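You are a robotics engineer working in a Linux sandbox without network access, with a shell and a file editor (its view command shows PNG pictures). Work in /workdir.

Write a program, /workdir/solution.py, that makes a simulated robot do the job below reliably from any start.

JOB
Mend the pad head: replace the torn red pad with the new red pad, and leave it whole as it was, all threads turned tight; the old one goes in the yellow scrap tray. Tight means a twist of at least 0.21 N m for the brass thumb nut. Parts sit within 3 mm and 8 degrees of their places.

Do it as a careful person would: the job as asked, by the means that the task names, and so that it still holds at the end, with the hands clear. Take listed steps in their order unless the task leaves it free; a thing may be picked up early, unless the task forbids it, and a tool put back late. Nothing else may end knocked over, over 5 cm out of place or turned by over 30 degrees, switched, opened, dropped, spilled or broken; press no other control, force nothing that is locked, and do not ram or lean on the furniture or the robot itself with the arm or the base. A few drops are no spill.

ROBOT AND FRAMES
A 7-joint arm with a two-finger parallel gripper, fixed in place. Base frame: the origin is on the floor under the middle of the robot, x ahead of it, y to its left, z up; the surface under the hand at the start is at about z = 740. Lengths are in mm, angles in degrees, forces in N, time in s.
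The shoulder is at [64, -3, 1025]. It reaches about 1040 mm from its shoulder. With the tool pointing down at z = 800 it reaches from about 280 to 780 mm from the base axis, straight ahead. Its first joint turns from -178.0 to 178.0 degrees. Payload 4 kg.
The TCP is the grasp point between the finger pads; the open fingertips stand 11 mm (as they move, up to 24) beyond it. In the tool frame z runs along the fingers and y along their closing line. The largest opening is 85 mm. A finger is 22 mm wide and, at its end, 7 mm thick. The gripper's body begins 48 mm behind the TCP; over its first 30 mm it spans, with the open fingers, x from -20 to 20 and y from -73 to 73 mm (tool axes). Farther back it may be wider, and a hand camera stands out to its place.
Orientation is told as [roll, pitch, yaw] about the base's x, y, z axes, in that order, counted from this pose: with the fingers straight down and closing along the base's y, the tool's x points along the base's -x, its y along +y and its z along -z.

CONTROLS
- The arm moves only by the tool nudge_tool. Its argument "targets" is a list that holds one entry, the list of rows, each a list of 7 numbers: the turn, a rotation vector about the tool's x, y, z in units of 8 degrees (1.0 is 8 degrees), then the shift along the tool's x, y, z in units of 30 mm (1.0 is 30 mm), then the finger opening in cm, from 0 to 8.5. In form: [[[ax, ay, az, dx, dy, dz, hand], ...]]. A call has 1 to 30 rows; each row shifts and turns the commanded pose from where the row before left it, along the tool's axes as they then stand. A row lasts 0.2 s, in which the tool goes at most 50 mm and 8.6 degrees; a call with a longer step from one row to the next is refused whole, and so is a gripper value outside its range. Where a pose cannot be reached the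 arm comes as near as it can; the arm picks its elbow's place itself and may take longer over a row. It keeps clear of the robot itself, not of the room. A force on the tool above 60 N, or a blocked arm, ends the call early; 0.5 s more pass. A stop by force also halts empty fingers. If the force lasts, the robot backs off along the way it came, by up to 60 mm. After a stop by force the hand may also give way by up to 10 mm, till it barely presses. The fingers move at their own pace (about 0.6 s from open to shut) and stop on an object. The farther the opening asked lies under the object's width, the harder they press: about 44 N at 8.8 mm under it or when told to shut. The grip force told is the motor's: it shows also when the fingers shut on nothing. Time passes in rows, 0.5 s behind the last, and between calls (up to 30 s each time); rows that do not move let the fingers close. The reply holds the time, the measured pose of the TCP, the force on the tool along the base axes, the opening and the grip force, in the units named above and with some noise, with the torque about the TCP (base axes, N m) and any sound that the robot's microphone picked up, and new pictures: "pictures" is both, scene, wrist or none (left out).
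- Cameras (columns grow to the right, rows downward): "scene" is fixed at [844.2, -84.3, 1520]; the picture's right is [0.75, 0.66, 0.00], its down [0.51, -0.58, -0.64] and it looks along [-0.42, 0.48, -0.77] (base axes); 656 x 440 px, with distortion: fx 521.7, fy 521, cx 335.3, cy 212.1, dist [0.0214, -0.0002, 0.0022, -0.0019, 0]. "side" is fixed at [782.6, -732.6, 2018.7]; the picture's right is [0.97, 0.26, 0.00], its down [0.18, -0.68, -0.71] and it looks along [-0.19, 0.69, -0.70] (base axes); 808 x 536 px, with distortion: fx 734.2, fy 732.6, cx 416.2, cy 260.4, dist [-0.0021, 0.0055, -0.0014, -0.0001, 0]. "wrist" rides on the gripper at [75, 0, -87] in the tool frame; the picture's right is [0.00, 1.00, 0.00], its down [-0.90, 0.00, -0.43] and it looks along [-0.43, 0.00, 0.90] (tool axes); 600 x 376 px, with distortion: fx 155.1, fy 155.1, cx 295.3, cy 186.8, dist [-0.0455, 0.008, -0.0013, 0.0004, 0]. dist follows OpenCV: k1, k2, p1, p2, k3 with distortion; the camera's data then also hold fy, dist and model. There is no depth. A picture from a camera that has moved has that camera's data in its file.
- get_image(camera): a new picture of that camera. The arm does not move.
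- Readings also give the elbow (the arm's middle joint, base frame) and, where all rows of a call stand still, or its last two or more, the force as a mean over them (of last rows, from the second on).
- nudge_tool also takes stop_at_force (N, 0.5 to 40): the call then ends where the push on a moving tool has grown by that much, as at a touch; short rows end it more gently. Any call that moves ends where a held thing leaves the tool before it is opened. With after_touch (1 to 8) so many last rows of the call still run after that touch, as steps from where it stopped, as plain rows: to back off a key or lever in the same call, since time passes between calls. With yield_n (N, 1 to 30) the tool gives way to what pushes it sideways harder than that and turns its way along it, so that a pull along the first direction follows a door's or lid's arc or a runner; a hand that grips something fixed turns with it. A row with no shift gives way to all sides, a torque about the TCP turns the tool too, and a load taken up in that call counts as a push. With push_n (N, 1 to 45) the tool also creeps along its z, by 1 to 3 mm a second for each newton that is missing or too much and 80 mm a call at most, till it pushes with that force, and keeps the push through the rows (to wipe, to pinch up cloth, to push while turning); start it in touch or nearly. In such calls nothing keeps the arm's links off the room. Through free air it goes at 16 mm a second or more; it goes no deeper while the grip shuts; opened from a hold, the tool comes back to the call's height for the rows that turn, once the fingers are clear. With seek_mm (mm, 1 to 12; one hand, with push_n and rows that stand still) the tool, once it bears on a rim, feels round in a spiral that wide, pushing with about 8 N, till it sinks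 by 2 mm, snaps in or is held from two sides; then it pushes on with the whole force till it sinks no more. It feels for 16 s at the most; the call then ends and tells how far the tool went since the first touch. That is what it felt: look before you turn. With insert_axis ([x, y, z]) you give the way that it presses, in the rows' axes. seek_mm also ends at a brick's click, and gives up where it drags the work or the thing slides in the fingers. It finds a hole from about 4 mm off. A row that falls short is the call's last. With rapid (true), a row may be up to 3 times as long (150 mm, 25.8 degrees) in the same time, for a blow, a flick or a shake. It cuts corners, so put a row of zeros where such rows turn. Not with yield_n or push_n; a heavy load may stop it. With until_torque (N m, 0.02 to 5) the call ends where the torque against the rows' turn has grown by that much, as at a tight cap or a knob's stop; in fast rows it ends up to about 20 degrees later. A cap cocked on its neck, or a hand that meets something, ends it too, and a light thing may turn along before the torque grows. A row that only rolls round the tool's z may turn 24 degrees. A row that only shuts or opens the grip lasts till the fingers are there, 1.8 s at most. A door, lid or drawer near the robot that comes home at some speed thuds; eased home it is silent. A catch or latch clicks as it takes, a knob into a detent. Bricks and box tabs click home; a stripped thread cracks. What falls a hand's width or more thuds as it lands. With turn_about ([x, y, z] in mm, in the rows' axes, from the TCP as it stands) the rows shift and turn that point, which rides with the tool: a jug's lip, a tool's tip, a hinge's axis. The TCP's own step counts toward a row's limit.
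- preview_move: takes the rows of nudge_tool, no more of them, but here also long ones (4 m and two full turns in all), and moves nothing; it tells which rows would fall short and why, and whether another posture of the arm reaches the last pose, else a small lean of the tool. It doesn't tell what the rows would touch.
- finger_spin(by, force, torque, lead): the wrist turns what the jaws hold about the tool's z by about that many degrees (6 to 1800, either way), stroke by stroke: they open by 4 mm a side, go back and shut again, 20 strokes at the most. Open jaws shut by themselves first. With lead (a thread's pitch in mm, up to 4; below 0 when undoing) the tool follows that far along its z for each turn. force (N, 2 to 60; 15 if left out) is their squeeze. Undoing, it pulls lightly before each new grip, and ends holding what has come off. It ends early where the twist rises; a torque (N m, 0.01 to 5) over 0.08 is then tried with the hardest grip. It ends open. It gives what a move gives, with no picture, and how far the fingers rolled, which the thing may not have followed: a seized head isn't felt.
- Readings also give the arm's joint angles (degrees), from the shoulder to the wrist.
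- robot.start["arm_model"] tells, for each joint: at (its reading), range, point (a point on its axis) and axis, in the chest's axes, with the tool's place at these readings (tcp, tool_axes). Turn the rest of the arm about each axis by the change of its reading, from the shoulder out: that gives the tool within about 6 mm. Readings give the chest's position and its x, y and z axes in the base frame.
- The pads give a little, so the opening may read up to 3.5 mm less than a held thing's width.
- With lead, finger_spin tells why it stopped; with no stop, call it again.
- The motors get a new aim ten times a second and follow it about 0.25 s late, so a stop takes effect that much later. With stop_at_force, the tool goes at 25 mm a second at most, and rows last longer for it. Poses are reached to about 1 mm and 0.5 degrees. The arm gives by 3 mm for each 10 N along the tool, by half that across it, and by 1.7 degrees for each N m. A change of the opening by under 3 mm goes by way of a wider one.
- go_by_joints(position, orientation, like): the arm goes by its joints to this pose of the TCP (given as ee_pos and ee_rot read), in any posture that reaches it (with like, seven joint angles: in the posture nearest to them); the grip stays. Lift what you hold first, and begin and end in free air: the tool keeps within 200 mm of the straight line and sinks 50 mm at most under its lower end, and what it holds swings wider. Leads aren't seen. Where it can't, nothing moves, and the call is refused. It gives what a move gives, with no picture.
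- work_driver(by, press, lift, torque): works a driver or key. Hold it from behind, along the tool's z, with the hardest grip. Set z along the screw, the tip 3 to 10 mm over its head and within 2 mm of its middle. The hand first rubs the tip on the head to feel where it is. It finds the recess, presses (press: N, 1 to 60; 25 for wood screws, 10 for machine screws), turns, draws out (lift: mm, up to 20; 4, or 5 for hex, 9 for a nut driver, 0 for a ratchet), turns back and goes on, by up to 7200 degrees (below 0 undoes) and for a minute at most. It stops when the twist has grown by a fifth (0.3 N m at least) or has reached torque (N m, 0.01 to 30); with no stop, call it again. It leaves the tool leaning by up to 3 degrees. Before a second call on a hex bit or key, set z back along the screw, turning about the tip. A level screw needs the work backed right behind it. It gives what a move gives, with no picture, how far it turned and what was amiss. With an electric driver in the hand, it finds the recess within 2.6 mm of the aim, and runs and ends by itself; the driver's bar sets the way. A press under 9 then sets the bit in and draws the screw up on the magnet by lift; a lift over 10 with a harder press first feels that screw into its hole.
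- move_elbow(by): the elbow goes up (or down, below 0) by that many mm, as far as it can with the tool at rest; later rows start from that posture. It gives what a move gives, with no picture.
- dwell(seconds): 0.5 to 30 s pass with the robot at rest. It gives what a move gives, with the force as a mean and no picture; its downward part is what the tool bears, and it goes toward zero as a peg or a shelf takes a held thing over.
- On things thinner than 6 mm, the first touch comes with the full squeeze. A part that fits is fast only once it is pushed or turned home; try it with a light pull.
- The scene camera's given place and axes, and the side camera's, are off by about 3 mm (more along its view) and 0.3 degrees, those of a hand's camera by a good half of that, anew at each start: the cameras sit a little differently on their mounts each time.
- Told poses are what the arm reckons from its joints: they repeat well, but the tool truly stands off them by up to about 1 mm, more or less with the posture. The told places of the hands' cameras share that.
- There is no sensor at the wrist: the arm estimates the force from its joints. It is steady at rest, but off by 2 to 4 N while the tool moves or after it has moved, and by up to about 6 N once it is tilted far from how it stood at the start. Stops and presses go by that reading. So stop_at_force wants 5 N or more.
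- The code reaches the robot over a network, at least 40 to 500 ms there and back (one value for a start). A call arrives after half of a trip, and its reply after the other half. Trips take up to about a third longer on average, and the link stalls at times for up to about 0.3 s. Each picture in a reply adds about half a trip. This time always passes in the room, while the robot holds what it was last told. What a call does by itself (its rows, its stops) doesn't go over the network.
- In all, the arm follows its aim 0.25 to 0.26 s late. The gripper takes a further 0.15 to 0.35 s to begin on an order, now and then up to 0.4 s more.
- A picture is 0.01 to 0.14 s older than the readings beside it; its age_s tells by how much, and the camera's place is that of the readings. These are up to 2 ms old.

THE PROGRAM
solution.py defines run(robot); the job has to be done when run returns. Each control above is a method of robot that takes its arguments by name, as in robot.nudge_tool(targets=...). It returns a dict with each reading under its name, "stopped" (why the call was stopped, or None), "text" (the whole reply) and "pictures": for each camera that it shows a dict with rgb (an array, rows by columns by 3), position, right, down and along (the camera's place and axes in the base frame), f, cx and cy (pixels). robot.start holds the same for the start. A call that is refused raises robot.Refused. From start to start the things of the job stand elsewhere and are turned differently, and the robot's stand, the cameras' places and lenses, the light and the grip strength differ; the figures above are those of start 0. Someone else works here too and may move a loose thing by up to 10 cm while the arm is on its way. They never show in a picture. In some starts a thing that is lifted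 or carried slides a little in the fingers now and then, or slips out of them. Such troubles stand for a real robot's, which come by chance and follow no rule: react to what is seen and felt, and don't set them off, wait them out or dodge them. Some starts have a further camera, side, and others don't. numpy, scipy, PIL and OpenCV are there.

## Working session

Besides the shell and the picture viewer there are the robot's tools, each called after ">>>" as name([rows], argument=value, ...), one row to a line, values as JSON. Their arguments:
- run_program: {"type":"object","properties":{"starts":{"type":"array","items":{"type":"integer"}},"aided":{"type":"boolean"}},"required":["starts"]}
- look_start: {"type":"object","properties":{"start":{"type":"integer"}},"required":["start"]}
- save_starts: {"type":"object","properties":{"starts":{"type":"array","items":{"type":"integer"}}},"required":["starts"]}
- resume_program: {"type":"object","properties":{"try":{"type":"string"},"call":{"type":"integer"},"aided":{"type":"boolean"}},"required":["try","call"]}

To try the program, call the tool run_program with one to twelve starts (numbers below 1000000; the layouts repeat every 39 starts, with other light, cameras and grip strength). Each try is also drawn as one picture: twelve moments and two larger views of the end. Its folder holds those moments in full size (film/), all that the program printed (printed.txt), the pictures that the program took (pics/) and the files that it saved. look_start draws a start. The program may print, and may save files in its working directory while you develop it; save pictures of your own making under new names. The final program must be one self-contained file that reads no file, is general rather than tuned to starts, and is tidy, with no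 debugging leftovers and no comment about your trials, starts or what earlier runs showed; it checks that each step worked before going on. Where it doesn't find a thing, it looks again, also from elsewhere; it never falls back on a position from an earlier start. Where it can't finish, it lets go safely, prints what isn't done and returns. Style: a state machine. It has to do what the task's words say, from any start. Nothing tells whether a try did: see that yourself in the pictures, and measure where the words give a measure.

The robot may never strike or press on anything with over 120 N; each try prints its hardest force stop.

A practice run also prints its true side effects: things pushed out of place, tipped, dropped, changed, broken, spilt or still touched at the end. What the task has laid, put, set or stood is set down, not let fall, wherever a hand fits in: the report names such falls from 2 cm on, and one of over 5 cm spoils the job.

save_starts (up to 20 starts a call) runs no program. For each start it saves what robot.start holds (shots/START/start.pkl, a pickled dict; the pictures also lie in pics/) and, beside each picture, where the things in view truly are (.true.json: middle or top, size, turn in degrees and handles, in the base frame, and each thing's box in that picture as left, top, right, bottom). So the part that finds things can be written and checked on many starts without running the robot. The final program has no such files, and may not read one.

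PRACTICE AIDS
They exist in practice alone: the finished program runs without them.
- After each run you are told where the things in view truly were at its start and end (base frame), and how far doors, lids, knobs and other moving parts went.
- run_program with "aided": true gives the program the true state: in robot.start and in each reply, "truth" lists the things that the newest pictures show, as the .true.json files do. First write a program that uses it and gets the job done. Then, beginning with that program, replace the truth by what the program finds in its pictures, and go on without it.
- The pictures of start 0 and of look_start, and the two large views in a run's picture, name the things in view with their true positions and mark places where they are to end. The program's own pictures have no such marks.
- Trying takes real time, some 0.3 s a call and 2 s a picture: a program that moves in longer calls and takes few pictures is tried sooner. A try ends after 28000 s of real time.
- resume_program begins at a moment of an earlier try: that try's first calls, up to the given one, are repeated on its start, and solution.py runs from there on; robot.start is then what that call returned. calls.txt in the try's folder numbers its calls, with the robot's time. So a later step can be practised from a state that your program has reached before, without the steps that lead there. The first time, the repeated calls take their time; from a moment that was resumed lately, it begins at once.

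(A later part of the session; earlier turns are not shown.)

>>> run_program(starts=[52,54,55,56,57,58,60,62,63,64,66,67])

```text
start 52: the program ran to its end; ended at 994 s after 432 calls; force stops 0; side effects: none; picture: runs/011_start52/film.png
truly, at the start (base frame, mm): blue printing pad middle [468.0, 395.0, 783.0], turned -45.0 degrees; new red pad middle [330.0, 490.0, 761.0], turned -11.0 degrees; white printing pad middle [536.0, 327.0, 783.0], turned -45.0 degrees; clamp plate middle [502.0, 361.0, 777.0], turned -45.0 degrees; dust cover middle [502.0, 361.0, 796.0], turned -45.0 degrees; brass thumb nut middle [428.0, 435.0, 788.0], turned -45.0 degrees; brass thumb nut middle [576.0, 287.0, 788.0], turned -45.0 degrees; torn red pad middle [502.0, 361.0, 783.0], turned -45.0 degrees; yellow scrap tray top [757.0, 273.0, 744.0], turned -29.0 degrees
truly, at the end (base frame, mm): blue printing pad middle [468.0, 395.0, 783.0], turned -45.0 degrees; new red pad middle [501.0, 361.0, 783.0], turned -45.0 degrees; white printing pad middle [536.0, 327.0, 783.0], turned -45.0 degrees; clamp plate middle [501.0, 361.0, 777.0], turned -45.0 degrees; dust cover middle [502.0, 361.0, 796.0], turned -45.0 degrees; brass thumb nut middle [427.0, 435.0, 788.0], turned -24.0 degrees; brass thumb nut middle [576.0, 287.0, 788.0], turned 38.0 degrees; torn red pad middle [759.0, 273.0, 765.0], turned -106.0 degrees; yellow scrap tray top [757.0, 273.0, 744.0], turned -29.0 degrees; pad head middle [502.0, 361.0, 771.0], turned -45.0 degrees; leaflet middle [550.0, 585.0, 873.0], turned -31.0 degrees; scrap tray middle [757.0, 273.0, 760.0], turned -29.0 degrees
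Done: the new pad is in, both nuts are tight, the cover is on, the torn pad is in the tray.
PICK#330

start 54: the program ran to its end; ended at 964 s after 393 calls; force stops 0; side effects: none; picture: runs/011_start54/film.png
truly, at the start (base frame, mm): blue printing pad middle [433.0, 501.0, 783.0], turned -45.0 degrees; new red pad middle [203.0, 563.0, 761.0], turned 56.0 degrees; white printing pad middle [501.0, 433.0, 783.0], turned -45.0 degrees; clamp plate middle [467.0, 467.0, 777.0], turned -45.0 degrees; dust cover middle [467.0, 467.0, 796.0], turned -45.0 degrees; brass thumb nut middle [392.0, 541.0, 788.0], turned -45.0 degrees; brass thumb nut middle [541.0, 392.0, 788.0], turned -45.0 degrees; torn red pad middle [467.0, 467.0, 783.0], turned -45.0 degrees; yellow scrap tray top [604.0, 205.0, 744.0], turned -45.0 degrees; pad head middle [467.0, 467.0, 771.0], turned -45.0 degrees; scrap tray middle [604.0, 205.0, 760.0], turned -45.0 degrees
truly, at the end (base frame, mm): blue printing pad middle [433.0, 500.0, 783.0], turned -45.0 degrees; new red pad middle [467.0, 467.0, 783.0], turned 45.0 degrees; white printing pad middle [501.0, 432.0, 783.0], turned -45.0 degrees; clamp plate middle [467.0, 467.0, 777.0], turned -45.0 degrees; dust cover middle [467.0, 467.0, 796.0], turned -45.0 degrees; brass thumb nut middle [393.0, 541.0, 788.0], turned -20.0 degrees; brass thumb nut middle [541.0, 392.0, 788.0], turned 26.0 degrees; torn red pad middle [599.0, 203.0, 765.0], turned -46.0 degrees; yellow scrap tray top [604.0, 205.0, 744.0], turned -45.0 degrees; pad head middle [467.0, 466.0, 771.0], turned -45.0 degrees; scrap tray middle [604.0, 205.0, 760.0], turned -45.0 degrees; leaflet middle [624.0, 643.0, 873.0], turned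 -36.0 degrees
Done: the new pad is in, both nuts are tight, the cover is on, the torn pad is in the tray.

start 55: the program ran to its end; ended at 993 s after 414 calls; force stops 0; side effects: none; picture: runs/011_start55/film.png
truly, at the start (base frame, mm): blue printing pad middle [468.0, 465.0, 783.0], turned -45.0 degrees; new red pad middle [314.0, 519.0, 761.0], turned -166.0 degrees; white printing pad middle [536.0, 397.0, 783.0], turned -45.0 degrees; clamp plate middle [502.0, 431.0, 777.0], turned -45.0 degrees; dust cover middle [502.0, 431.0, 796.0], turned -45.0 degrees; brass thumb nut middle [428.0, 506.0, 788.0], turned -45.0 degrees; brass thumb nut middle [576.0, 357.0, 788.0], turned -45.0 degrees; torn red pad middle [502.0, 431.0, 783.0], turned -45.0 degrees; yellow scrap tray top [703.0, 196.0, 744.0], turned -67.0 degrees; scrap tray middle [703.0, 196.0, 760.0], turned -67.0 degrees
truly, at the end (base frame, mm): blue printing pad middle [468.0, 465.0, 783.0], turned -45.0 degrees; new red pad middle [503.0, 431.0, 783.0], turned 135.0 degrees; white printing pad middle [536.0, 397.0, 783.0], turned -45.0 degrees; clamp plate middle [502.0, 431.0, 777.0], turned -45.0 degrees; dust cover middle [503.0, 431.0, 796.0], turned -45.0 degrees; brass thumb nut middle [428.0, 505.0, 788.0], turned -25.0 degrees; brass thumb nut middle [577.0, 357.0, 788.0], turned 18.0 degrees; torn red pad middle [700.0, 199.0, 765.0], turned -45.0 degrees; yellow scrap tray top [703.0, 196.0, 744.0], turned -67.0 degrees; pad head middle [502.0, 431.0, 771.0], turned -45.0 degrees; leaflet middle [532.0, 654.0, 873.0], turned -47.0 degrees; scrap tray middle [703.0, 196.0, 760.0], turned -67.0 degrees
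Done: the new pad is in, both nuts are tight, the cover is on, the torn pad is in the tray.

start 56: the program ran to its end; ended at 1115 s after 441 calls; force stops 0; side effects: none; picture: runs/011_start56/film.png
truly, at the start (base frame, mm): blue printing pad middle [468.0, 465.0, 783.0], turned -45.0 degrees; new red pad middle [355.0, 572.0, 761.0], turned -21.0 degrees; white printing pad middle [536.0, 398.0, 783.0], turned -45.0 degrees; clamp plate middle [502.0, 432.0, 777.0], turned -45.0 degrees; dust cover middle [502.0, 432.0, 796.0], turned -45.0 degrees; brass thumb nut middle [428.0, 506.0, 788.0], turned -45.0 degrees; brass thumb nut middle [576.0, 357.0, 788.0], turned -45.0 degrees; torn red pad middle [502.0, 432.0, 783.0], turned -45.0 degrees; yellow scrap tray top [681.0, 244.0, 744.0], turned -60.0 degrees
truly, at the end (base frame, mm): blue printing pad middle [467.0, 465.0, 783.0], turned -45.0 degrees; new red pad middle [501.0, 431.0, 783.0], turned -45.0 degrees; white printing pad middle [535.0, 398.0, 783.0], turned -45.0 degrees; clamp plate middle [501.0, 431.0, 777.0], turned -45.0 degrees; dust cover middle [502.0, 431.0, 796.0], turned -45.0 degrees; brass thumb nut middle [427.0, 506.0, 788.0], turned -27.0 degrees; brass thumb nut middle [576.0, 357.0, 788.0], turned 21.0 degrees; torn red pad middle [684.0, 242.0, 765.0], turned -45.0 degrees; yellow scrap tray top [681.0, 244.0, 744.0], turned -60.0 degrees; pad head middle [501.0, 432.0, 771.0], turned -45.0 degrees; scrap tray middle [681.0, 244.0, 760.0], turned -60.0 degrees
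Done: the new pad is in, both nuts are tight, the cover is on, the torn pad is in the tray.

start 57: the program ran to its end; ended at 969 s after 423 calls; force stops 0; side effects: none; picture: runs/011_start57/film.png
truly, at the start (base frame, mm): blue printing pad middle [397.0, 536.0, 783.0], turned -45.0 degrees; new red pad middle [303.0, 465.0, 761.0], turned -151.0 degrees; white printing pad middle [465.0, 468.0, 783.0], turned -45.0 degrees; clamp plate middle [431.0, 502.0, 777.0], turned -45.0 degrees; dust cover middle [431.0, 502.0, 796.0], turned -45.0 degrees; brass thumb nut middle [357.0, 576.0, 788.0], turned -45.0 degrees; brass thumb nut middle [506.0, 428.0, 788.0], turned -45.0 degrees; torn red pad middle [431.0, 502.0, 783.0], turned -45.0 degrees; yellow scrap tray top [616.0, 273.0, 744.0], turned -35.0 degrees; scrap tray middle [616.0, 273.0, 760.0], turned -35.0 degrees
truly, at the end (base frame, mm): blue printing pad middle [398.0, 536.0, 783.0], turned -45.0 degrees; new red pad middle [431.0, 502.0, 783.0], turned -135.0 degrees; white printing pad middle [465.0, 468.0, 783.0], turned -45.0 degrees; clamp plate middle [432.0, 502.0, 777.0], turned -45.0 degrees; dust cover middle [432.0, 502.0, 796.0], turned -45.0 degrees; brass thumb nut middle [357.0, 576.0, 788.0], turned -10.0 degrees; brass thumb nut middle [506.0, 428.0, 788.0], turned 20.0 degrees; torn red pad middle [618.0, 271.0, 765.0], turned -45.0 degrees; yellow scrap tray top [616.0, 273.0, 744.0], turned -35.0 degrees; pad head middle [432.0, 502.0, 771.0], turned -45.0 degrees; scrap tray middle [616.0, 273.0, 760.0], turned -35.0 degrees; leaflet middle [653.0, 639.0, 873.0], turned -32.0 degrees
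Done: the new pad is in, both nuts are tight, the cover is on, the torn pad is in the tray.

start 58: the program ran to its end; ended at 1214 s after 526 calls; force stops 0; side effects: none; picture: runs/011_start58/film.png
truly, at the start (base frame, mm): blue printing pad middle [433.0, 359.0, 783.0], turned -45.0 degrees; new red pad middle [274.0, 365.0, 761.0], turned -63.0 degrees; white printing pad middle [501.0, 292.0, 783.0], turned -45.0 degrees; clamp plate middle [467.0, 325.0, 777.0], turned -45.0 degrees; dust cover middle [467.0, 325.0, 796.0], turned -45.0 degrees; brass thumb nut middle [392.0, 400.0, 788.0], turned -45.0 degrees; brass thumb nut middle [541.0, 251.0, 788.0], turned -45.0 degrees; torn red pad middle [467.0, 325.0, 783.0], turned -45.0 degrees; yellow scrap tray top [696.0, 190.0, 744.0], turned -38.0 degrees
truly, at the end (base frame, mm): blue printing pad middle [432.0, 360.0, 783.0], turned -45.0 degrees; new red pad middle [467.0, 326.0, 783.0], turned -45.0 degrees; white printing pad middle [500.0, 292.0, 783.0], turned -45.0 degrees; clamp plate middle [466.0, 326.0, 777.0], turned -45.0 degrees; dust cover middle [467.0, 326.0, 796.0], turned -45.0 degrees; brass thumb nut middle [392.0, 400.0, 788.0], turned -27.0 degrees; brass thumb nut middle [541.0, 252.0, 788.0], turned 36.0 degrees; torn red pad middle [698.0, 186.0, 765.0], turned -45.0 degrees; yellow scrap tray top [696.0, 190.0, 744.0], turned -38.0 degrees; pad head middle [466.0, 326.0, 771.0], turned -45.0 degrees; scrap tray middle [696.0, 190.0, 760.0], turned -38.0 degrees; leaflet middle [652.0, 488.0, 873.0], turned -45.0 degrees
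Done: the new pad is in, both nuts are tight, the cover is on, the torn pad is in the tray.
PICK#331

start 60: the program ran to its end; ended at 1248 s after 518 calls; force stops 0; side effects: none; picture: runs/011_start60/film.png
truly, at the start (base frame, mm): blue printing pad middle [503.0, 501.0, 783.0], turned -45.0 degrees; new red pad middle [516.0, 598.0, 761.0], turned 144.0 degrees; white printing pad middle [571.0, 433.0, 783.0], turned -45.0 degrees; clamp plate middle [537.0, 467.0, 777.0], turned -45.0 degrees; dust cover middle [537.0, 467.0, 796.0], turned -45.0 degrees; brass thumb nut middle [463.0, 541.0, 788.0], turned -45.0 degrees; brass thumb nut middle [611.0, 393.0, 788.0], turned -45.0 degrees; torn red pad middle [537.0, 467.0, 783.0], turned -45.0 degrees; yellow scrap tray top [732.0, 272.0, 744.0], turned -19.0 degrees; pad head middle [537.0, 467.0, 771.0], turned -45.0 degrees; scrap tray middle [732.0, 272.0, 760.0], turned -19.0 degrees
truly, at the end (base frame, mm): blue printing pad middle [504.0, 501.0, 783.0], turned -45.0 degrees; new red pad middle [538.0, 467.0, 783.0], turned -134.0 degrees; white printing pad middle [571.0, 433.0, 783.0], turned -45.0 degrees; clamp plate middle [538.0, 467.0, 777.0], turned -45.0 degrees; dust cover middle [283.0, 537.0, 756.0], turned -45.0 degrees; brass thumb nut middle [212.0, 636.0, 748.0], turned 17.0 degrees; brass thumb nut middle [612.0, 392.0, 788.0], turned 17.0 degrees; torn red pad middle [731.0, 269.0, 765.0], turned -90.0 degrees; yellow scrap tray top [732.0, 272.0, 744.0], turned -19.0 degrees; pad head middle [538.0, 467.0, 771.0], turned -45.0 degrees; scrap tray middle [732.0, 272.0, 760.0], turned -19.0 degrees; leaflet middle [736.0, 622.0, 873.0],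 turned -49.0 degrees
Stopped, because the thumb nut isn't seen. Not done: thumb nut not fitted; dust cover not fitted
PICK#332 LOCATE#370 LOCATE#416 LOCATE#470 LOCATE#516

start 62: the program ran to its end; ended at 984 s after 437 calls; force stops 0; side effects: none; picture: runs/011_start62/film.png
truly, at the start (base frame, mm): blue printing pad middle [433.0, 359.0, 783.0], turned -45.0 degrees; new red pad middle [201.0, 396.0, 761.0], turned -164.0 degrees; white printing pad middle [501.0, 292.0, 783.0], turned -45.0 degrees; clamp plate middle [467.0, 325.0, 777.0], turned -45.0 degrees; dust cover middle [467.0, 325.0, 796.0], turned -45.0 degrees; brass thumb nut middle [392.0, 400.0, 788.0], turned -45.0 degrees; brass thumb nut middle [541.0, 251.0, 788.0], turned -45.0 degrees; torn red pad middle [467.0, 325.0, 783.0], turned -45.0 degrees; yellow scrap tray top [618.0, 93.0, 744.0], turned -16.0 degrees; pad head middle [467.0, 325.0, 771.0], turned -45.0 degrees; scrap tray middle [618.0, 93.0, 760.0], turned -16.0 degrees
truly, at the end (base frame, mm): blue printing pad middle [433.0, 359.0, 783.0], turned -45.0 degrees; new red pad middle [467.0, 326.0, 783.0], turned 135.0 degrees; white printing pad middle [501.0, 292.0, 783.0], turned -45.0 degrees; clamp plate middle [467.0, 326.0, 777.0], turned -45.0 degrees; dust cover middle [467.0, 326.0, 796.0], turned -45.0 degrees; brass thumb nut middle [393.0, 400.0, 788.0], turned -28.0 degrees; brass thumb nut middle [541.0, 251.0, 788.0], turned 36.0 degrees; torn red pad middle [620.0, 91.0, 765.0], turned -44.0 degrees; yellow scrap tray top [618.0, 93.0, 744.0], turned -16.0 degrees; pad head middle [467.0, 326.0, 771.0], turned -45.0 degrees; scrap tray middle [618.0, 93.0, 760.0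], turned -16.0 degrees
Done: the new pad is in, both nuts are tight, the cover is on, the torn pad is in the tray.

start 63: the program ran to its end; ended at 1267 s after 627 calls; force stops 0; side effects: none; picture: runs/011_start63/film.png
truly, at the start (base frame, mm): blue printing pad middle [433.0, 430.0, 783.0], turned -45.0 degrees; new red pad middle [462.0, 206.0, 761.0], turned -34.0 degrees; white printing pad middle [500.0, 362.0, 783.0], turned -45.0 degrees; clamp plate middle [467.0, 396.0, 777.0], turned -45.0 degrees; dust cover middle [467.0, 396.0, 796.0], turned -45.0 degrees; brass thumb nut middle [392.0, 470.0, 788.0], turned -45.0 degrees; brass thumb nut middle [541.0, 322.0, 788.0], turned -45.0 degrees; torn red pad middle [467.0, 396.0, 783.0], turned -45.0 degrees; yellow scrap tray top [658.0, 153.0, 744.0], turned -63.0 degrees; pad head middle [467.0, 396.0, 771.0], turned -45.0 degrees
truly, at the end (base frame, mm): blue printing pad middle [432.0, 430.0, 783.0], turned -45.0 degrees; new red pad middle [466.0, 396.0, 783.0], turned -46.0 degrees; white printing pad middle [500.0, 362.0, 783.0], turned -45.0 degrees; clamp plate middle [466.0, 397.0, 777.0], turned -45.0 degrees; dust cover middle [467.0, 396.0, 796.0], turned -45.0 degrees; brass thumb nut middle [392.0, 470.0, 788.0], turned -8.0 degrees; brass thumb nut middle [541.0, 322.0, 788.0], turned 21.0 degrees; torn red pad middle [660.0, 150.0, 765.0], turned -45.0 degrees; yellow scrap tray top [658.0, 153.0, 744.0], turned -63.0 degrees; pad head middle [466.0, 396.0, 771.0], turned -45.0 degrees; scrap tray middle [658.0, 153.0, 760.0], turned -63.0 degrees; leaflet middle [555.0, 633.0, 873.0], turned -45.0 degrees
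Done: the new pad is in, both nuts are tight, the cover is on, the torn pad is in the tray.
PARK#56 PARK#76 PARK#96 PARK#116 PARK#136 PARK#156 PARK#176 PARK#196 PARK#216 PARK#236 PARK#256

start 64: the program ran to its end; ended at 1617 s after 750 calls; force stops 0; side effects: none; picture: runs/011_start64/film.png
truly, at the start (base frame, mm): blue printing pad middle [503.0, 501.0, 783.0], turned -45.0 degrees; new red pad middle [381.0, 456.0, 761.0], turned -16.0 degrees; white printing pad middle [571.0, 433.0, 783.0], turned -45.0 degrees; clamp plate middle [537.0, 467.0, 777.0], turned -45.0 degrees; dust cover middle [537.0, 467.0, 796.0], turned -45.0 degrees; brass thumb nut middle [463.0, 541.0, 788.0], turned -45.0 degrees; brass thumb nut middle [611.0, 393.0, 788.0], turned -45.0 degrees; torn red pad middle [537.0, 467.0, 783.0], turned -45.0 degrees; yellow scrap tray top [690.0, 253.0, 744.0], turned -65.0 degrees
truly, at the end (base frame, mm): blue printing pad middle [503.0, 500.0, 783.0], turned -45.0 degrees; new red pad middle [537.0, 466.0, 783.0], turned -45.0 degrees; white printing pad middle [571.0, 433.0, 783.0], turned -45.0 degrees; clamp plate middle [537.0, 467.0, 777.0], turned -45.0 degrees; dust cover middle [537.0, 467.0, 796.0], turned -45.0 degrees; brass thumb nut middle [463.0, 541.0, 788.0], turned -32.0 degrees; brass thumb nut middle [612.0, 392.0, 788.0], turned 30.0 degrees; torn red pad middle [689.0, 256.0, 765.0], turned -45.0 degrees; yellow scrap tray top [690.0, 253.0, 744.0], turned -65.0 degrees; pad head middle [537.0, 467.0, 771.0], turned -45.0 degrees; scrap tray middle [690.0, 253.0, 760.0], turned -65.0 degrees; leaflet middle [770.0, 601.0, 873.0], turned -25.0 degrees
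Done: the new pad is in, both nuts are tight, the cover is on, the torn pad is in the tray.
PICK#331 FIT#525 FIT#550 FIT#575 FIT#600 FIT#625 FIT#650 FIT#675 FIT#697

start 66: the program ran to its end; ended at 1041 s after 441 calls; force stops 0; side effects: none; picture: runs/011_start66/film.png
truly, at the start (base frame, mm): blue printing pad middle [433.0, 501.0, 783.0], turned -45.0 degrees; new red pad middle [282.0, 468.0, 761.0], turned -8.0 degrees; white printing pad middle [500.0, 433.0, 783.0], turned -45.0 degrees; clamp plate middle [467.0, 467.0, 777.0], turned -45.0 degrees; dust cover middle [467.0, 467.0, 796.0], turned -45.0 degrees; brass thumb nut middle [392.0, 541.0, 788.0], turned -45.0 degrees; brass thumb nut middle [541.0, 393.0, 788.0], turned -45.0 degrees; torn red pad middle [467.0, 467.0, 783.0], turned -45.0 degrees; yellow scrap tray top [698.0, 348.0, 744.0], turned -9.0 degrees; pad head middle [467.0, 467.0, 771.0], turned -45.0 degrees
truly, at the end (base frame, mm): blue printing pad middle [432.0, 501.0, 783.0], turned -45.0 degrees; new red pad middle [466.0, 467.0, 783.0], turned -45.0 degrees; white printing pad middle [500.0, 434.0, 783.0], turned -45.0 degrees; clamp plate middle [466.0, 467.0, 777.0], turned -45.0 degrees; dust cover middle [466.0, 467.0, 796.0], turned -45.0 degrees; brass thumb nut middle [392.0, 542.0, 788.0], turned -35.0 degrees; brass thumb nut middle [541.0, 393.0, 788.0], turned 19.0 degrees; torn red pad middle [702.0, 346.0, 765.0], turned -30.0 degrees; yellow scrap tray top [698.0, 348.0, 744.0], turned -9.0 degrees; pad head middle [466.0, 467.0, 771.0], turned -45.0 degrees; scrap tray middle [698.0, 348.0, 760.0], turned -9.0 degrees
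Done: the new pad is in, both nuts are tight, the cover is on, the torn pad is in the tray.

start 67: the program ran to its end; ended at 993 s after 391 calls; force stops 0; side effects: none; picture: runs/011_start67/film.png
truly, at the start (base frame, mm): blue printing pad middle [539.0, 465.0, 783.0], turned -45.0 degrees; new red pad middle [395.0, 580.0, 761.0], turned 13.0 degrees; white printing pad middle [607.0, 398.0, 783.0], turned -45.0 degrees; clamp plate middle [573.0, 432.0, 777.0], turned -45.0 degrees; dust cover middle [573.0, 432.0, 796.0], turned -45.0 degrees; brass thumb nut middle [498.0, 506.0, 788.0], turned -45.0 degrees; brass thumb nut middle [647.0, 357.0, 788.0], turned -45.0 degrees; torn red pad middle [573.0, 432.0, 783.0], turned -45.0 degrees; yellow scrap tray top [680.0, 213.0, 744.0], turned -55.0 degrees
truly, at the end (base frame, mm): blue printing pad middle [539.0, 465.0, 783.0], turned -45.0 degrees; new red pad middle [572.0, 431.0, 783.0], turned -45.0 degrees; white printing pad middle [606.0, 397.0, 783.0], turned -45.0 degrees; clamp plate middle [573.0, 432.0, 777.0], turned -45.0 degrees; dust cover middle [573.0, 431.0, 796.0], turned -45.0 degrees; brass thumb nut middle [499.0, 506.0, 788.0], turned -38.0 degrees; brass thumb nut middle [647.0, 357.0, 788.0], turned -68.0 degrees; torn red pad middle [678.0, 211.0, 765.0], turned -59.0 degrees; yellow scrap tray top [680.0, 213.0, 744.0], turned -55.0 degrees; pad head middle [573.0, 431.0, 771.0], turned -45.0 degrees; scrap tray middle [680.0, 213.0, 760.0], turned -55.0 degrees; leaflet middle [712.0, 586.0, 873.0], turned -48.0 degrees
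Done: the new pad is in, both nuts are tight, the cover is on, the torn pad is in the tray.
```

```bash
cd /workdir; for s in 52 58 60 64; do echo == $s; grep -B6 -m1 '^!! PICK' runs/011_start$s/log.txt | cut -c1-230; done; echo; grep -B24 -m1 '^!! PARK' runs/011_start63/log.txt | cut -c1-200
```

```text
== 52
== NEXT thumb nut call 328 t 752.6 cpu 23
== PICK thumb nut call 328 t 752.6 cpu 23
    grasp Grip(width=30, tips=3.5, squeeze=9, squares=True) [ 0.   0.  26.9 15.   0.   0. ] open 48
  #329 nudge15  t756.8 p[313.6, 407.7, 793.8] r[-0.2, -0.1, -30.1] F[-1.2, -0.2, -1.4] Tz0.04 w48.8 g0.0 j3 -10.8 j7 82.4 e1339 
  #330 nudge1 {'pictures': 'wrist'} t757.6 p[313.8, 407.7, 794.1] r[-0.1, -0.1, -30.1] F[-1.02, -0.23, -1.48] Tz0.01 w48.8 g0.0 j3 -10.8 j7 82.4 e1339 
    fit NUT n1 sup 1.00 step [ -2.01 -11.48   0.     0.     0.   -26.63] -> [304.88 401.17 740.1  -71.7    0.     0.  ]
!! PICK: the thumb nut isn't where it was
== 58
== NEXT thumb nut call 329 t 769.8 cpu 25
== PICK thumb nut call 329 t 769.8 cpu 25
    grasp Grip(width=30, tips=3.5, squeeze=9, squares=True) [ 0.   0.  26.9 60.   0.   0. ] open 48
  #330 nudge15  t774.4 p[458.1, 493.1, 794.6] r[-0.3, 0.0, 22.2] F[2.1, -1.0, 0.6] Tz-0.09 w47.5 g0.1 j3 -32.4 j7 134.0 e1225 
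  #331 nudge1 {'pictures': 'wrist'} t775.2 p[458.0, 493.1, 794.6] r[-0.3, 0.0, 22.2] F[2.17, -1.06, 0.83] Tz-0.09 w47.5 g0.0 j3 -32.4 j7 134.0 e1225 
    fit NUT n1 sup 0.17 step [-1.53  4.5   0.    0.    0.   -0.29] -> [460.47 498.14 740.8  -38.27   0.     0.  ]
!! PICK: the thumb nut isn't where it was
== 60
== NEXT thumb nut call 330 t 803.7 cpu 26
== PICK thumb nut call 330 t 803.7 cpu 26
    grasp Grip(width=30, tips=3.5, squeeze=9, squares=True) [ -2.98  -5.15  29.25  60.   -20.     0.  ] open 48
  #331 nudge20  t809.0 p[339.6, 716.9, 793.7] r[-0.2, -20.0, 12.9] F[0.6, 1.0, -1.0] Tz0.03 w48.0 g0.1 j3 2.7 j7 113.4 e1136 
  #332 nudge1 {'pictures': 'wrist'} t809.9 p[339.7, 716.8, 793.5] r[-0.2, -20.0, 12.9] F[0.76, 0.88, -0.71] Tz0.04 w48.0 g0.1 j3 2.7 j7 113.4 e1136 
    fit NUT n1 sup 0.22 step [-1.77  3.94  0.    0.    0.   -1.11] -> [356.6  723.97 740.4  -48.65   0.     0.  ]
!! PICK: the thumb nut isn't where it was
== 64
== NEXT thumb nut call 329 t 805.4 cpu 28
== PICK thumb nut call 329 t 805.4 cpu 28
    grasp Grip(width=30, tips=3.5, squeeze=9, squares=True) [ 0.   0.  26.9 15.   0.   0. ] open 48
  #330 nudge18  t810.5 p[365.8, 558.9, 794.9] r[-0.3, -0.1, -23.3] F[4.3, -0.3, -1.4] Tz-0.06 w48.5 g0.2 j3 -3.4 j7 93.5 e1245 
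  #331 nudge1 {'pictures': 'wrist'} t811.4 p[365.8, 558.9, 794.7] r[-0.3, -0.1, -23.3] F[4.35, -0.07, -1.25] Tz-0.07 w48.5 g0.0 j3 -3.4 j7 93.5 e1245 
    fit NUT n1 sup 0.17 step [-2.63 -0.66  0.    0.    0.   -2.28] -> [364.8  561.54 741.2  -40.68   0.     0.  ]
!! PICK: the thumb nut isn't where it was

  #43 get_image {'camera': 'scene'}
  #44 get_image {'camera': 'side'}
    quality TRAY 0.96 [655.13 155.4  740.5  118.36   0.     0.  ]
    quality PAD 0.64 [461.43 206.66 740.5  145.18   0.     0.  ]
  #45 nudge30  t93.2 p[691.2, 323.3, 818.2] r[-0.2, 0.0, -45.4] F[0.6, 0.2, -1.1] Tz0.06 w55.9 g26.9 j3 22.1 j7 112.8 e1159 
  #46 nudge1  t94.0 p[691.2, 323.3, 818.1] r[-0.2, 0.0, -45.5] F[0.75, 0.29, -1.13] Tz0.06 w55.9 g27.2 j3 22.1 j7 112.8 e1159 
  #47 nudge1 {'pictures': 'wrist'} t94.8 p[691.2, 323.3, 818.2] r[-0.2, 0.0, -45.5] F[0.76, 0.33, -1.21] Tz0.07 w55.9 g27.0 j3 22.1 j7 112.8 e1159 
    fit COVER n1 sup 0.95 step [-0.07 -0.8  -0.    1.29 -0.14 -0.11] -> [690.74 323.28 787.2  -45.56  -0.11   0.96]
    SLID dust cover [-0.07 -0.8  -0.    1.29 -0.14 -0.11]
  #48 nudge1 {'pictures': 'wrist'} t95.6 p[691.2, 323.3, 818.2] r[-0.2, 0.0, -45.5] F[0.73, 0.27, -1.2] Tz0.1 w55.9 g26.5 j3 22.1 j7 112.8 e1159 
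  #49 get_image {'camera': 'scene'}
  #50 get_image {'camera': 'side'}
    quality TRAY 0.98 [655.13 155.4  740.5  118.36   0.     0.  ]
    quality PAD 0.81 [461.43 206.66 740.5  145.18   0.     0.  ]
  #51 nudge30  t102.9 p[691.6, 323.5, 818.1] r[-0.9, 0.3, 134.9] F[2.2, -0.1, 0.2] Tz0.37 w55.9 g26.8 j3 42.5 j7 -61.1 e1156 
  #52 nudge1  t103.7 p[691.6, 323.5, 818.1] r[-0.9, 0.3, 134.9] F[2.25, -0.13, 0.13] Tz0.37 w55.9 g25.8 j3 42.5 j7 -61.1 e1156 
  #53 nudge1 {'pictures': 'wrist'} t104.4 p[691.6, 323.5, 818.2] r[-0.9, 0.3, 134.9] F[2.27, -0.1, 0.1] Tz0.35 w55.9 g27.0 j3 42.5 j7 -61.1 e1156 
    fit COVER n1 sup 0.95 step [-0.    0.81 -0.25 -1.3   0.12  0.03] -> [691.88 323.1  786.96 134.87   0.31  -1.04]
    SLID dust cover [-0.    0.81 -0.25 -1.3   0.12  0.03]
  #54 nudge1 {'pictures': 'wrist'} t105.3 p[691.6, 323.5, 818.1] r[-0.9, 0.3, 134.9] F[2.32, -0.14, 0.05] Tz0.34 w55.9 g27.0 j3 42.5 j7 -61.1 e1156 
  #55 get_image {'camera': 'scene'}
  #56 get_image {'camera': 'side'}
    quality TRAY 0.96 [655.13 155.4  740.5  118.36   0.     0.  ]
    quality PAD 0.64 [461.43 206.66 740.5  145.18   0.     0.  ]
!! PARK: there is no free place for the dust cover
```

```bash
cd /workdir; grep -B44 -m1 '^!! FIT' runs/011_start64/log.txt | cut -c1-330; grep -c SLID runs/011_start*/log.txt
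```

```text
== LIFT dust cover call 498 t 1189.3 cpu 45
  #499 nudge6 {'stop_at_force': 16} t1191.4 p[273.7, 545.6, 789.8] r[-0.3, 0.0, -44.7] F[1.8, -2.1, -1.7] Tz-0.13 w55.9 g17.9 j3 -4.1 j7 64.2 e1282 
== FIT dust cover call 499 t 1191.4 cpu 45
  #500 nudge21  t1196.3 p[537.2, 468.7, 856.1] r[-0.4, -0.1, -44.7] F[1.84, -0.57, -1.5] Tz-0.03 w55.9 g17.3 j3 -5.4 j7 88.8 e1234 
  #501 nudge1 {'pictures': 'wrist'} t1197.3 p[537.2, 468.7, 856.2] r[-0.4, -0.1, -44.7] F[1.67, -0.47, -1.42] Tz-0.06 w55.9 g17.7 j3 -5.4 j7 88.8 e1235 
    fit COVER n1 sup 0.66 step [ 1.15  0.02  0.15 -0.04  0.08 -0.03] -> [537.59 467.17 824.35 -44.99  -0.02  -0.14]
    SLID dust cover [ 1.15  0.02  0.15 -0.04  0.08 -0.03]
== PARK dust cover call 501 t 1197.3 cpu 45
  #502 nudge1 {'pictures': 'wrist'} t1198.4 p[537.2, 468.7, 856.1] r[-0.4, -0.1, -44.7] F[1.59, -0.39, -1.28] Tz-0.04 w55.9 g17.7 j3 -5.4 j7 88.8 e1234 
    fit COVER n1 sup 0.65 step [-0.01 -0.01 -0.    0.01 -0.01  0.  ] -> [537.57 467.17 824.25 -44.99  -0.03  -0.13]
  #503 nudge19  t1203.1 p[274.0, 546.4, 820.8] r[-0.4, -0.1, -44.7] F[2.1, 0.8, -2.1] Tz-0.02 w55.9 g17.5 j3 -3.8 j7 64.6 e1295 
  #504 nudge1 {'pictures': 'wrist'} t1204.0 p[274.0, 546.5, 821.1] r[-0.3, -0.1, -44.7] F[2.0, 0.56, -2.23] Tz-0.02 w55.9 g18.1 j3 -3.8 j7 64.6 e1296 
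    fit COVER n1 sup 0.64 step [ 0.57  0.1  -0.48 -0.16  0.09  0.02] -> [274.89 544.68 788.77 -44.97   0.07  -0.2 ]
    SLID dust cover [ 0.57  0.1  -0.48 -0.16  0.09  0.02]
  #505 nudge1 {'pictures': 'wrist'} t1205.1 p[274.0, 546.5, 821.0] r[-0.4, -0.1, -44.7] F[1.85, 0.38, -2.27] Tz-0.02 w55.9 g17.8 j3 -3.8 j7 64.6 e1295 
  #506 get_image {'camera': 'scene'}
  #507 get_image {'camera': 'side'}
    quality TRAY 0.83 [689.74 254.4  741.2  -63.82   0.     0.  ]
    quality PAD 0.31 [691.23 254.43 741.55 -45.8   -5.23   1.59]
  #508 nudge2  t1207.3 p[273.3, 547.1, 795.2] r[-0.3, 0.0, -44.7] F[2.6, -1.4, -1.4] Tz-0.09 w55.9 g17.7 j3 -3.8 j7 64.3 e1284 
  #509 nudge4 {'stop_at_force': 8.0} t1208.8 p[273.5, 547.0, 778.0] r[-0.4, -0.1, -44.7] F[2.7, -1.5, -0.6] Tz-0.02 w55.9 g17.9 j3 -3.9 j7 64.2 e1275 
  #510 nudge14 {'stop_at_force': 6} t1211.1 p[273.6, 546.9, 773.2] r[-0.3, 0.0, -44.7] F[1.9, -1.2, 0.8] Tz-0.11 w55.9 g17.7 j3 -4.0 j7 64.1 e1273 stopped in row 8: the force on the tool changed by as much as was asked; the commanded pose now lies on the row's line, as far along as the tool got
  #511 nudge2  t1212.5 p[273.6, 547.0, 773.1] r[-0.3, 0.0, -44.7] F[2.08, -0.66, 0.21] Tz-0.11 w70.4 g0.0 j3 -4.0 j7 64.1 e1273 
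  #512 nudge5  t1214.2 p[273.5, 546.9, 813.3] r[-0.3, 0.0, -44.8] F[1.9, 0.1, 1.0] Tz-0.1 w70.4 g0.1 j3 -4.5 j7 64.0 e1292 
== PICK dust cover call 512 t 1214.2 cpu 45
    grasp Grip(width=56, tips=12, squeeze=5.5, squares=True) [ 0.   0.  31.8  0.   0.   0. ] open 74
  #513 nudge6  t1216.2 p[273.4, 545.4, 806.3] r[-0.3, -0.1, -44.7] F[2.2, -0.6, 0.3] Tz-0.13 w74.5 g0.1 j3 -4.5 j7 64.0 e1290 
  #514 nudge1 {'pictures': 'wrist'} t1217.1 p[273.5, 545.6, 806.6] r[-0.3, 0.0, -44.7] F[2.18, -0.75, 0.15] Tz-0.15 w74.5 g0.1 j3 -4.5 j7 64.0 e1290 
    fit COVER n1 sup 0.61 step [-3.1  -0.17  0.    0.    0.   -0.07] -> [272.14 547.18 741.2  -45.04   0.     0.  ]
  #515 nudge2  t1218.4 p[272.3, 547.9, 800.9] r[0.0, -0.1, -45.1] F[2.2, -0.7, -0.1] Tz-0.08 w74.5 g0.0 j3 -4.3 j7 63.3 e1287 
  #516 nudge6 {'stop_at_force': 8.0} t1220.3 p[271.3, 547.2, 775.4] r[0.0, -0.1, -45.1] F[2.3, -0.4, 0.0] Tz0.01 w74.5 g0.2 j3 -4.3 j7 63.0 e1275 
  #517 nudge1  t1221.2 p[271.4, 547.3, 775.8] r[0.0, -0.1, -45.1] F[2.21, -0.56, -0.42] Tz0.0 w74.5 g0.1 j3 -4.3 j7 63.0 e1276 
  #518 nudge2  t1222.4 p[272.3, 547.7, 772.8] r[0.0, -0.1, -45.1] F[2.0, -0.6, 0.1] Tz0.06 w74.5 g0.2 j3 -4.3 j7 63.1 e1273 
  #519 nudge2  t1223.9 p[272.4, 547.8, 773.1] r[0.1, -0.1, -45.1] F[1.98, -0.42, 0.33] Tz0.01 w55.9 g17.3 j3 -4.3 j7 63.0 e1274 
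  #520 nudge1 {'pictures': 'wrist'} t1224.8 p[272.3, 547.6, 773.1] r[0.1, -0.1, -45.1] F[1.82, -0.25, 0.64] Tz-0.02 w55.9 g17.4 j3 -4.3 j7 63.0 e1274 
    fit COVER n1 sup 0.64 step [ 0.49 -0.25  0.    0.    0.    0.03] -> [272.31 546.66 741.2  -45.01   0.     0.  ]
== LIFT dust cover call 520 t 1224.8 cpu 45
  #521 nudge6 {'stop_at_force': 16} t1226.9 p[271.5, 547.3, 790.1] r[0.0, -0.1, -45.1] F[2.5, -1.5, -0.2] Tz-0.11 w55.9 g17.4 j3 -4.6 j7 63.0 e1283 
== FIT dust cover call 521 t 1226.9 cpu 45
  #522 nudge21  t1231.9 p[536.4, 467.1, 855.9] r[0.0, -0.2, -45.1] F[3.57, 0.18, -1.45] Tz-0.19 w55.9 g17.4 j3 -6.0 j7 88.1 e1239 
  #523 nudge1 {'pictures': 'wrist'} t1232.8 p[536.4, 467.2, 856.0] r[0.0, -0.1, -45.1] F[3.62, 0.3, -1.66] Tz-0.24 w55.9 g17.9 j3 -6.0 j7 88.1 e1239 
    fit COVER n1 sup 0.77 step [ 0.13 -0.13  0.44  0.17 -0.11 -0.03] -> [536.37 466.04 824.55 -45.04  -0.11   0.07]
  #524 nudge2  t1234.1 p[536.7, 467.6, 853.6] r[0.0, -0.2, -45.1] F[3.7, -0.3, -2.0] Tz-0.21 w55.9 g17.3 j3 -6.0 j7 88.1 e1237 
  #525 nudge7 {'stop_at_force': 8.0} t1236.3 p[537.7, 467.4, 835.1] r[0.5, -0.3, -45.3] F[3.7, -0.6, -1.0] Tz-0.1 w55.9 g18.0 j3 -6.1 j7 87.7 e1234 stopped in row 7: the force on the tool changed by as much as was asked; the commanded pose now lies on the row's line, as far along as the tool got
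!! FIT: the dust cover met something over its place
runs/011_start52/log.txt:6
runs/011_start54/log.txt:5
runs/011_start55/log.txt:4
runs/011_start56/log.txt:9
runs/011_start57/log.txt:3
runs/011_start58/log.txt:11
runs/011_start60/log.txt:6
runs/011_start62/log.txt:6
runs/011_start63/log.txt:42
runs/011_start64/log.txt:28
runs/011_start66/log.txt:7
runs/011_start67/log.txt:6
```

```bash
cd /workdir; ls runs/011_start60 runs/011_start60/pics | head -40; ls runs/011_start60/pics | wc -l; head -5 runs/011_start60/calls.txt; grep -h SLID runs/011_start{52,54,55,56,57,58,60,62,66,67}/log.txt | cut -c1-100
```

```text
runs/011_start60:
calls.txt
film
film.png
log.txt
pics
pin0189.pkl
pin0342.pkl
pin0356.pkl
pin0370.pkl
pin0380.pkl
pin0394.pkl
pin0408.pkl
pin0416.pkl
pin0426.pkl
pin0440.pkl
pin0448.pkl
pin0462.pkl
pin0470.pkl
pin0480.pkl
pin0494.pkl
pin0508.pkl
pin0516.pkl
printed.txt
solution.py
states.pkl

runs/011_start60/pics:
000_scene.json
000_scene.png
000_side.json
000_side.png
000_wrist.json
000_wrist.png
001_wrist.json
001_wrist.png
002_scene.json
002_scene.png
003_side.json
003_side.png
362
1 0.9 s nudge_tool
2 1.2 s get_image
3 1.6 s get_image
4 8.0 s nudge_tool
5 8.8 s nudge_tool
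    SLID dust cover [-0.22 -0.28  0.26  0.45  0.17  0.03]
    SLID thumb nut [-0.92 -0.77 -0.84  0.1   1.49 -0.66]
    SLID thumb nut [-0.39 -0.68 -0.71  0.2   0.34 -0.23]
    SLID clamp plate [ 0.04 -1.17  0.25 -0.63 -0.16 -0.08]
    SLID torn pad [ 1.12 -0.02 -1.79 -0.12 -1.12  2.06]
    SLID new pad [ 0.79  0.37 -1.29 -0.39  1.59 -0.67]
    SLID dust cover [-0.04 -0.47  0.07  0.76  0.31  0.06]
    SLID dust cover [-0.24  0.11  0.24 -0.19 -0.27 -0.07]
    SLID thumb nut [-0.78 -0.64 -0.79 -0.25  0.62  0.09]
    SLID thumb nut [-0.32 -0.37 -1.4  -0.17  1.39  0.33]
    SLID torn pad [ 0.26 -0.19 -4.25  1.24  3.7   0.38]
    SLID dust cover [-0.51 -0.28  0.53  0.4  -0.17 -0.06]
    SLID thumb nut [ 0.3  -0.59  0.36  1.15 -0.76  0.07]
    SLID thumb nut [ 0.93  0.86  0.12 -1.17 -1.    0.01]
    SLID new pad [ 0.32 -1.11 -5.05  2.14  0.99 -0.56]
    SLID dust cover [-0.16 -0.26  0.33  0.4   0.28  0.05]
    SLID dust cover [-0.28  0.07 -0.14 -0.14 -0.34  0.  ]
    SLID thumb nut [-0.26 -0.64 -0.31  0.15 -0.82 -0.27]
    SLID thumb nut [-0.53 -0.25 -0.77 -0.51  1.08 -0.66]
    SLID clamp plate [-0.21 -1.15  0.18  0.99 -0.29 -0.06]
    SLID torn pad [ 0.06  0.21 -0.04 -0.23 -3.43  1.89]
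    SLID dust cover [ 0.21 -0.13  0.28  0.22  0.27  0.07]
    SLID dust cover [ 0.31 -0.19  0.65  0.32  0.31  0.1 ]
    SLID dust cover [-0.1   0.35 -0.42 -0.64 -0.11 -0.11]
    SLID thumb nut [-0.51 -0.52 -0.98 -0.25  1.66 -0.18]
    SLID clamp plate [ 0.42  0.55  0.46  0.14 -0.05 -0.13]
    SLID dust cover [-0.13 -0.24  0.33  0.39  0.26  0.03]
    SLID dust cover [-0.66  0.12 -2.62 -0.16  0.19  0.25]
    SLID thumb nut [-1.24 -0.   -1.36 -0.9   0.48  0.8 ]
    SLID thumb nut [-0.33 -0.08 -0.23 -0.   -1.2   0.45]
    SLID thumb nut [-1.5   0.34 -1.06 -0.18 -0.36  0.31]
    SLID clamp plate [-0.39 -0.66 -0.14 -0.69 -0.07 -0.03]
    SLID torn pad [-0.24  0.16  0.24 -0.4  -4.63  2.  ]
    SLID clamp plate [-0.13  0.92 -5.77 -2.72 -0.08 -0.15]
    SLID dust cover [ 0.12 -0.22  0.12  0.33  0.32  0.12]
    SLID dust cover [ 0.13  0.3   0.01 -0.57 -0.37 -0.1 ]
    SLID dust cover [ 0.09 -0.15  0.04  0.25  0.29  0.11]
    SLID dust cover [ 0.72 -0.1   0.    0.2   0.19  0.08]
    SLID dust cover [-0.76 -0.1   0.56  0.15  0.02  0.06]
    SLID thumb nut [-0.7   0.61 -0.31 -0.31 -0.28 -0.01]
    SLID thumb nut [-0.29  0.43 -0.08 -0.4  -1.58 -0.07]
    SLID torn pad [-0.77  0.43  0.66 -0.73 -1.91  1.94]
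    SLID new pad [ 0.45 -0.12 -1.4  -0.49 -1.08 -0.24]
    SLID new pad [-0.32 -0.01 -0.39  0.59  5.78 -0.21]
    SLID thumb nut [-0.01 -0.69 -1.11 -0.2   1.82 -0.13]
    SLID thumb nut [-0.25  1.15  0.25 -0.76 -1.14  0.03]
    SLID clamp plate [ 0.59  1.08 -0.24 -0.13 -0.06 -0.03]
    SLID torn pad [-0.78  0.34 -4.3  -0.23  8.81  0.62]
    SLID clamp plate [-0.26 -0.67  0.25 -0.03 -0.23 -0.03]
    SLID dust cover [ 0.53  0.07  0.73 -0.1  -0.04 -0.02]
    SLID dust cover [-0.26  0.27  0.04 -0.44  0.07 -0.09]
    SLID thumb nut [-0.63  0.73 -1.16  0.07  0.66  0.31]
    SLID thumb nut [-0.63 -0.4   0.41 -0.05 -1.06 -0.05]
    SLID thumb nut [-0.8   0.43 -1.44 -0.49 -0.67 -0.05]
    SLID torn pad [-0.88  0.63 -4.44 -0.53  7.29  0.37]
    SLID clamp plate [-0.52  0.54 -0.38  0.38 -0.1   0.  ]
    SLID thumb nut [-0.41 -0.4   0.01 -0.08 -1.4  -0.35]
    SLID dust cover [-0.39  0.27  0.46 -0.32 -0.11 -0.31]
    SLID thumb nut [-1.   -0.28 -0.77  0.2   1.47  0.52]
    SLID thumb nut [ 0.01 -0.28 -1.14 -0.09 -0.49 -0.22]
    SLID thumb nut [-1.15  1.   -0.21 -0.45  0.07  0.22]
    SLID clamp plate [ 0.8  -0.04  0.   -0.15 -0.22 -0.08]
    SLID torn pad [-0.49  0.83 -3.58 -1.04  6.3  -0.11]
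```

```bash
cd /workdir; cat runs/011_start60/pics/001_wrist.json; echo; cat dev/cam.py | head -30; cat dev/mont.py; grep -n -E 'pinpoint|^!!' runs/011_start60/log.txt | cut -c1-170; grep -E 'pinpoint' runs/011_start{52,58,64}/log.txt | cut -c1-170
```

```text
{"position": [383.9, 291.9, 1144.1], "right": [-0.0013, 1.0, -0.0003], "down": [0.9027, 0.0013, 0.4303], "along": [0.4303, 0.0002, -0.9027], "f": 155.1, "cx": 295.3, "cy": 186.8, "fy": 155.1, "dist": [-0.0455, 0.008, -0.0013, 0.0004, 0], "model": "radial", "age_s": 0.021}
import numpy as np, cv2, pickle, json, glob
def project(pic,P):
    d=np.asarray(P,float)-pic['position']; z=d@pic['along']; x=d@pic['right']/z; y=d@pic['down']/z
    k1,k2,p1,p2,k3=pic['dist']; r=x*x+y*y; g=1+r*(k1+r*(k2+r*k3))
    return np.stack([pic['cx']+pic['f']*(x*g+2*p1*x*y+p2*(r+2*x*x)),pic['cy']+pic['fy']*(y*g+p1*(r+2*y*y)+2*p2*x*y)],-1)
def ortho(pic,C,yaw,z,ur,vr,res):
    u=np.array([np.cos(np.radians(yaw)),np.sin(np.radians(yaw)),0]); v=np.array([-u[1],u[0],0])
    U,V=np.meshgrid(np.arange(*ur,res),np.arange(*vr,res)[::-1])
    P=np.array([C[0],C[1],z])+U[...,None]*u+V[...,None]*v
    q=project(pic,P).astype(np.float32)
    return cv2.remap(pic['rgb'],q[...,0],q[...,1],cv2.INTER_CUBIC)
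def load(i):
    s=pickle.load(open(f'/workdir/shots/{i}/start.pkl','rb')); t={}
    for f in glob.glob(f'/workdir/shots/{i}/pics/*.true.json'):
        for th in json.load(open(f))['things']: t[th['name']]=th
    return s,t
import sys,pickle,cv2,numpy as np
# usage: mont.py out scale cols x0 x1 y0 y1 files...
out,sc,cols=sys.argv[1],float(sys.argv[2]),int(sys.argv[3]); x0,x1,y0,y1=map(int,sys.argv[4:8])
ims=[]
for f in sys.argv[8:]:
    im=pickle.load(open(f,'rb'))['rgb'][:,:,::-1] if f.endswith('pkl') else cv2.imread(f)
    im=cv2.resize(im[y0:y1,x0:x1],None,fx=sc,fy=sc,interpolation=cv2.INTER_CUBIC).copy()
    cv2.putText(im,f.split('/')[-1][:-4],(5,20),0,.6,(0,255,255),2); ims.append(im)
while len(ims)%cols: ims.append(ims[0]*0)
cv2.imwrite(out,np.vstack([np.hstack(ims[k:k+cols]) for k in range(0,len(ims),cols)]))
281:    pinpoint new pad sup 1.00 [ 516.35  598.01  740.4  -125.69    0.      0.  ] tilt 0 cpu 4.7
477:!! PICK: the thumb nut isn't where it was
490:    pinpoint thumb nut sup 0.40 [359.13 716.79 737.03 -44.53   0.26 -70.07] tilt 70 cpu 3.6
510:    pinpoint thumb nut sup 0.40 [359.31 710.87 746.45 -44.28   1.74 -66.26] tilt 66 cpu 3.7
530:    pinpoint thumb nut sup 0.33 [324.42 613.58 736.71 -41.     6.59 108.14] tilt 108 cpu 3.6
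531:!! LOCATE: the thumb nut isn't seen
544:    pinpoint thumb nut sup 0.40 [358.87 715.07 740.66 -45.83  -0.29 -69.04] tilt 69 cpu 3.8
564:    pinpoint thumb nut sup 0.39 [359.09 711.58 745.85 -44.65   1.98 -65.81] tilt 66 cpu 4.0
584:    pinpoint thumb nut sup 0.34 [309.93 660.56 743.98 -37.09 -70.66  -7.02] tilt 71 cpu 3.9
593:    pinpoint thumb nut sup 0.35 [356.37 707.94 744.13 -30.27 -75.07 -13.32] tilt 75 cpu 3.7
594:!! LOCATE: the thumb nut isn't seen
607:    pinpoint thumb nut sup 0.43 [357.17 711.94 748.24 -47.4   -1.91 -64.67] tilt 65 cpu 3.8
627:    pinpoint thumb nut sup 0.38 [387.72 598.06 733.31 -30.82  75.37  14.06] tilt 76 cpu 3.2
636:    pinpoint thumb nut sup 0.35 [407.9  620.79 737.79  88.92  87.35 133.74] tilt 92 cpu 3.4
656:    pinpoint thumb nut sup 0.34 [307.67 658.38 743.32 -64.08 -68.57  17.82] tilt 70 cpu 3.8
665:    pinpoint thumb nut sup 0.32 [346.86 698.24 743.96 -46.06 -74.66   0.53] tilt 75 cpu 3.6
666:!! LOCATE: the thumb nut isn't seen
679:    pinpoint thumb nut sup 0.43 [358.29 713.54 743.92 -44.69   2.38 -67.74] tilt 68 cpu 3.8
699:    pinpoint thumb nut sup 0.39 [357.27 712.97 746.17 -46.06  -0.78 -65.38] tilt 65 cpu 3.4
719:    pinpoint thumb nut sup 0.34 [309.25 660.38 742.48 -53.82 -69.68   8.16] tilt 70 cpu 4.0
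728:    pinpoint thumb nut sup 0.32 [286.19 617.37 744.8  -45.68  -7.24 -84.94] tilt 85 cpu 3.7
729:!! LOCATE: the thumb nut isn't seen
runs/011_start52/log.txt:    pinpoint new pad sup 1.00 [329.23 488.22 740.1  169.42   0.     0.  ] tilt 0 cpu 4.3
runs/011_start52/log.txt:    pinpoint thumb nut sup 1.00 [304.52 401.18 740.1  -48.33   0.     0.  ] tilt 0 cpu 2.1
runs/011_start58/log.txt:    pinpoint new pad sup 0.96 [ 272.74  365.88  740.8  -152.5     0.      0.  ] tilt 0 cpu 4.4
runs/011_start58/log.txt:    pinpoint thumb nut sup 0.00 [444.03 489.62 740.8  -36.17   0.     0.  ] tilt 0 cpu 3.4
runs/011_start58/log.txt:    pinpoint thumb nut sup 0.40 [291.22 430.73 741.73 -44.06  -6.66  91.7 ] tilt 92 cpu 2.9
runs/011_start58/log.txt:    pinpoint thumb nut sup 0.95 [444.09 489.59 740.8  -39.97   0.     0.  ] tilt 0 cpu 2.2
runs/011_start64/log.txt:    pinpoint new pad sup 1.00 [380.52 455.66 741.2  -15.72   0.     0.  ] tilt 0 cpu 4.4
runs/011_start64/log.txt:    pinpoint thumb nut sup 0.39 [357.14 572.41 733.5   83.2   75.05 128.96] tilt 99 cpu 3.4
runs/011_start64/log.txt:    pinpoint thumb nut sup 0.26 [348.72 556.28 741.11 -39.04  -4.51 -84.15] tilt 84 cpu 3.5
runs/011_start64/log.txt:    pinpoint thumb nut sup 1.00 [218.34 655.59 741.2  -39.12   0.     0.  ] tilt 0 cpu 2.3
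runs/011_start64/log.txt:    pinpoint dust cover sup 0.91 [334.87 532.17 741.2  -43.22   0.     0.  ] tilt 0 cpu 1.8
runs/011_start64/log.txt:    pinpoint dust cover sup 0.86 [334.82 532.21 741.2  -43.18   0.     0.  ] tilt 0 cpu 2.8
```

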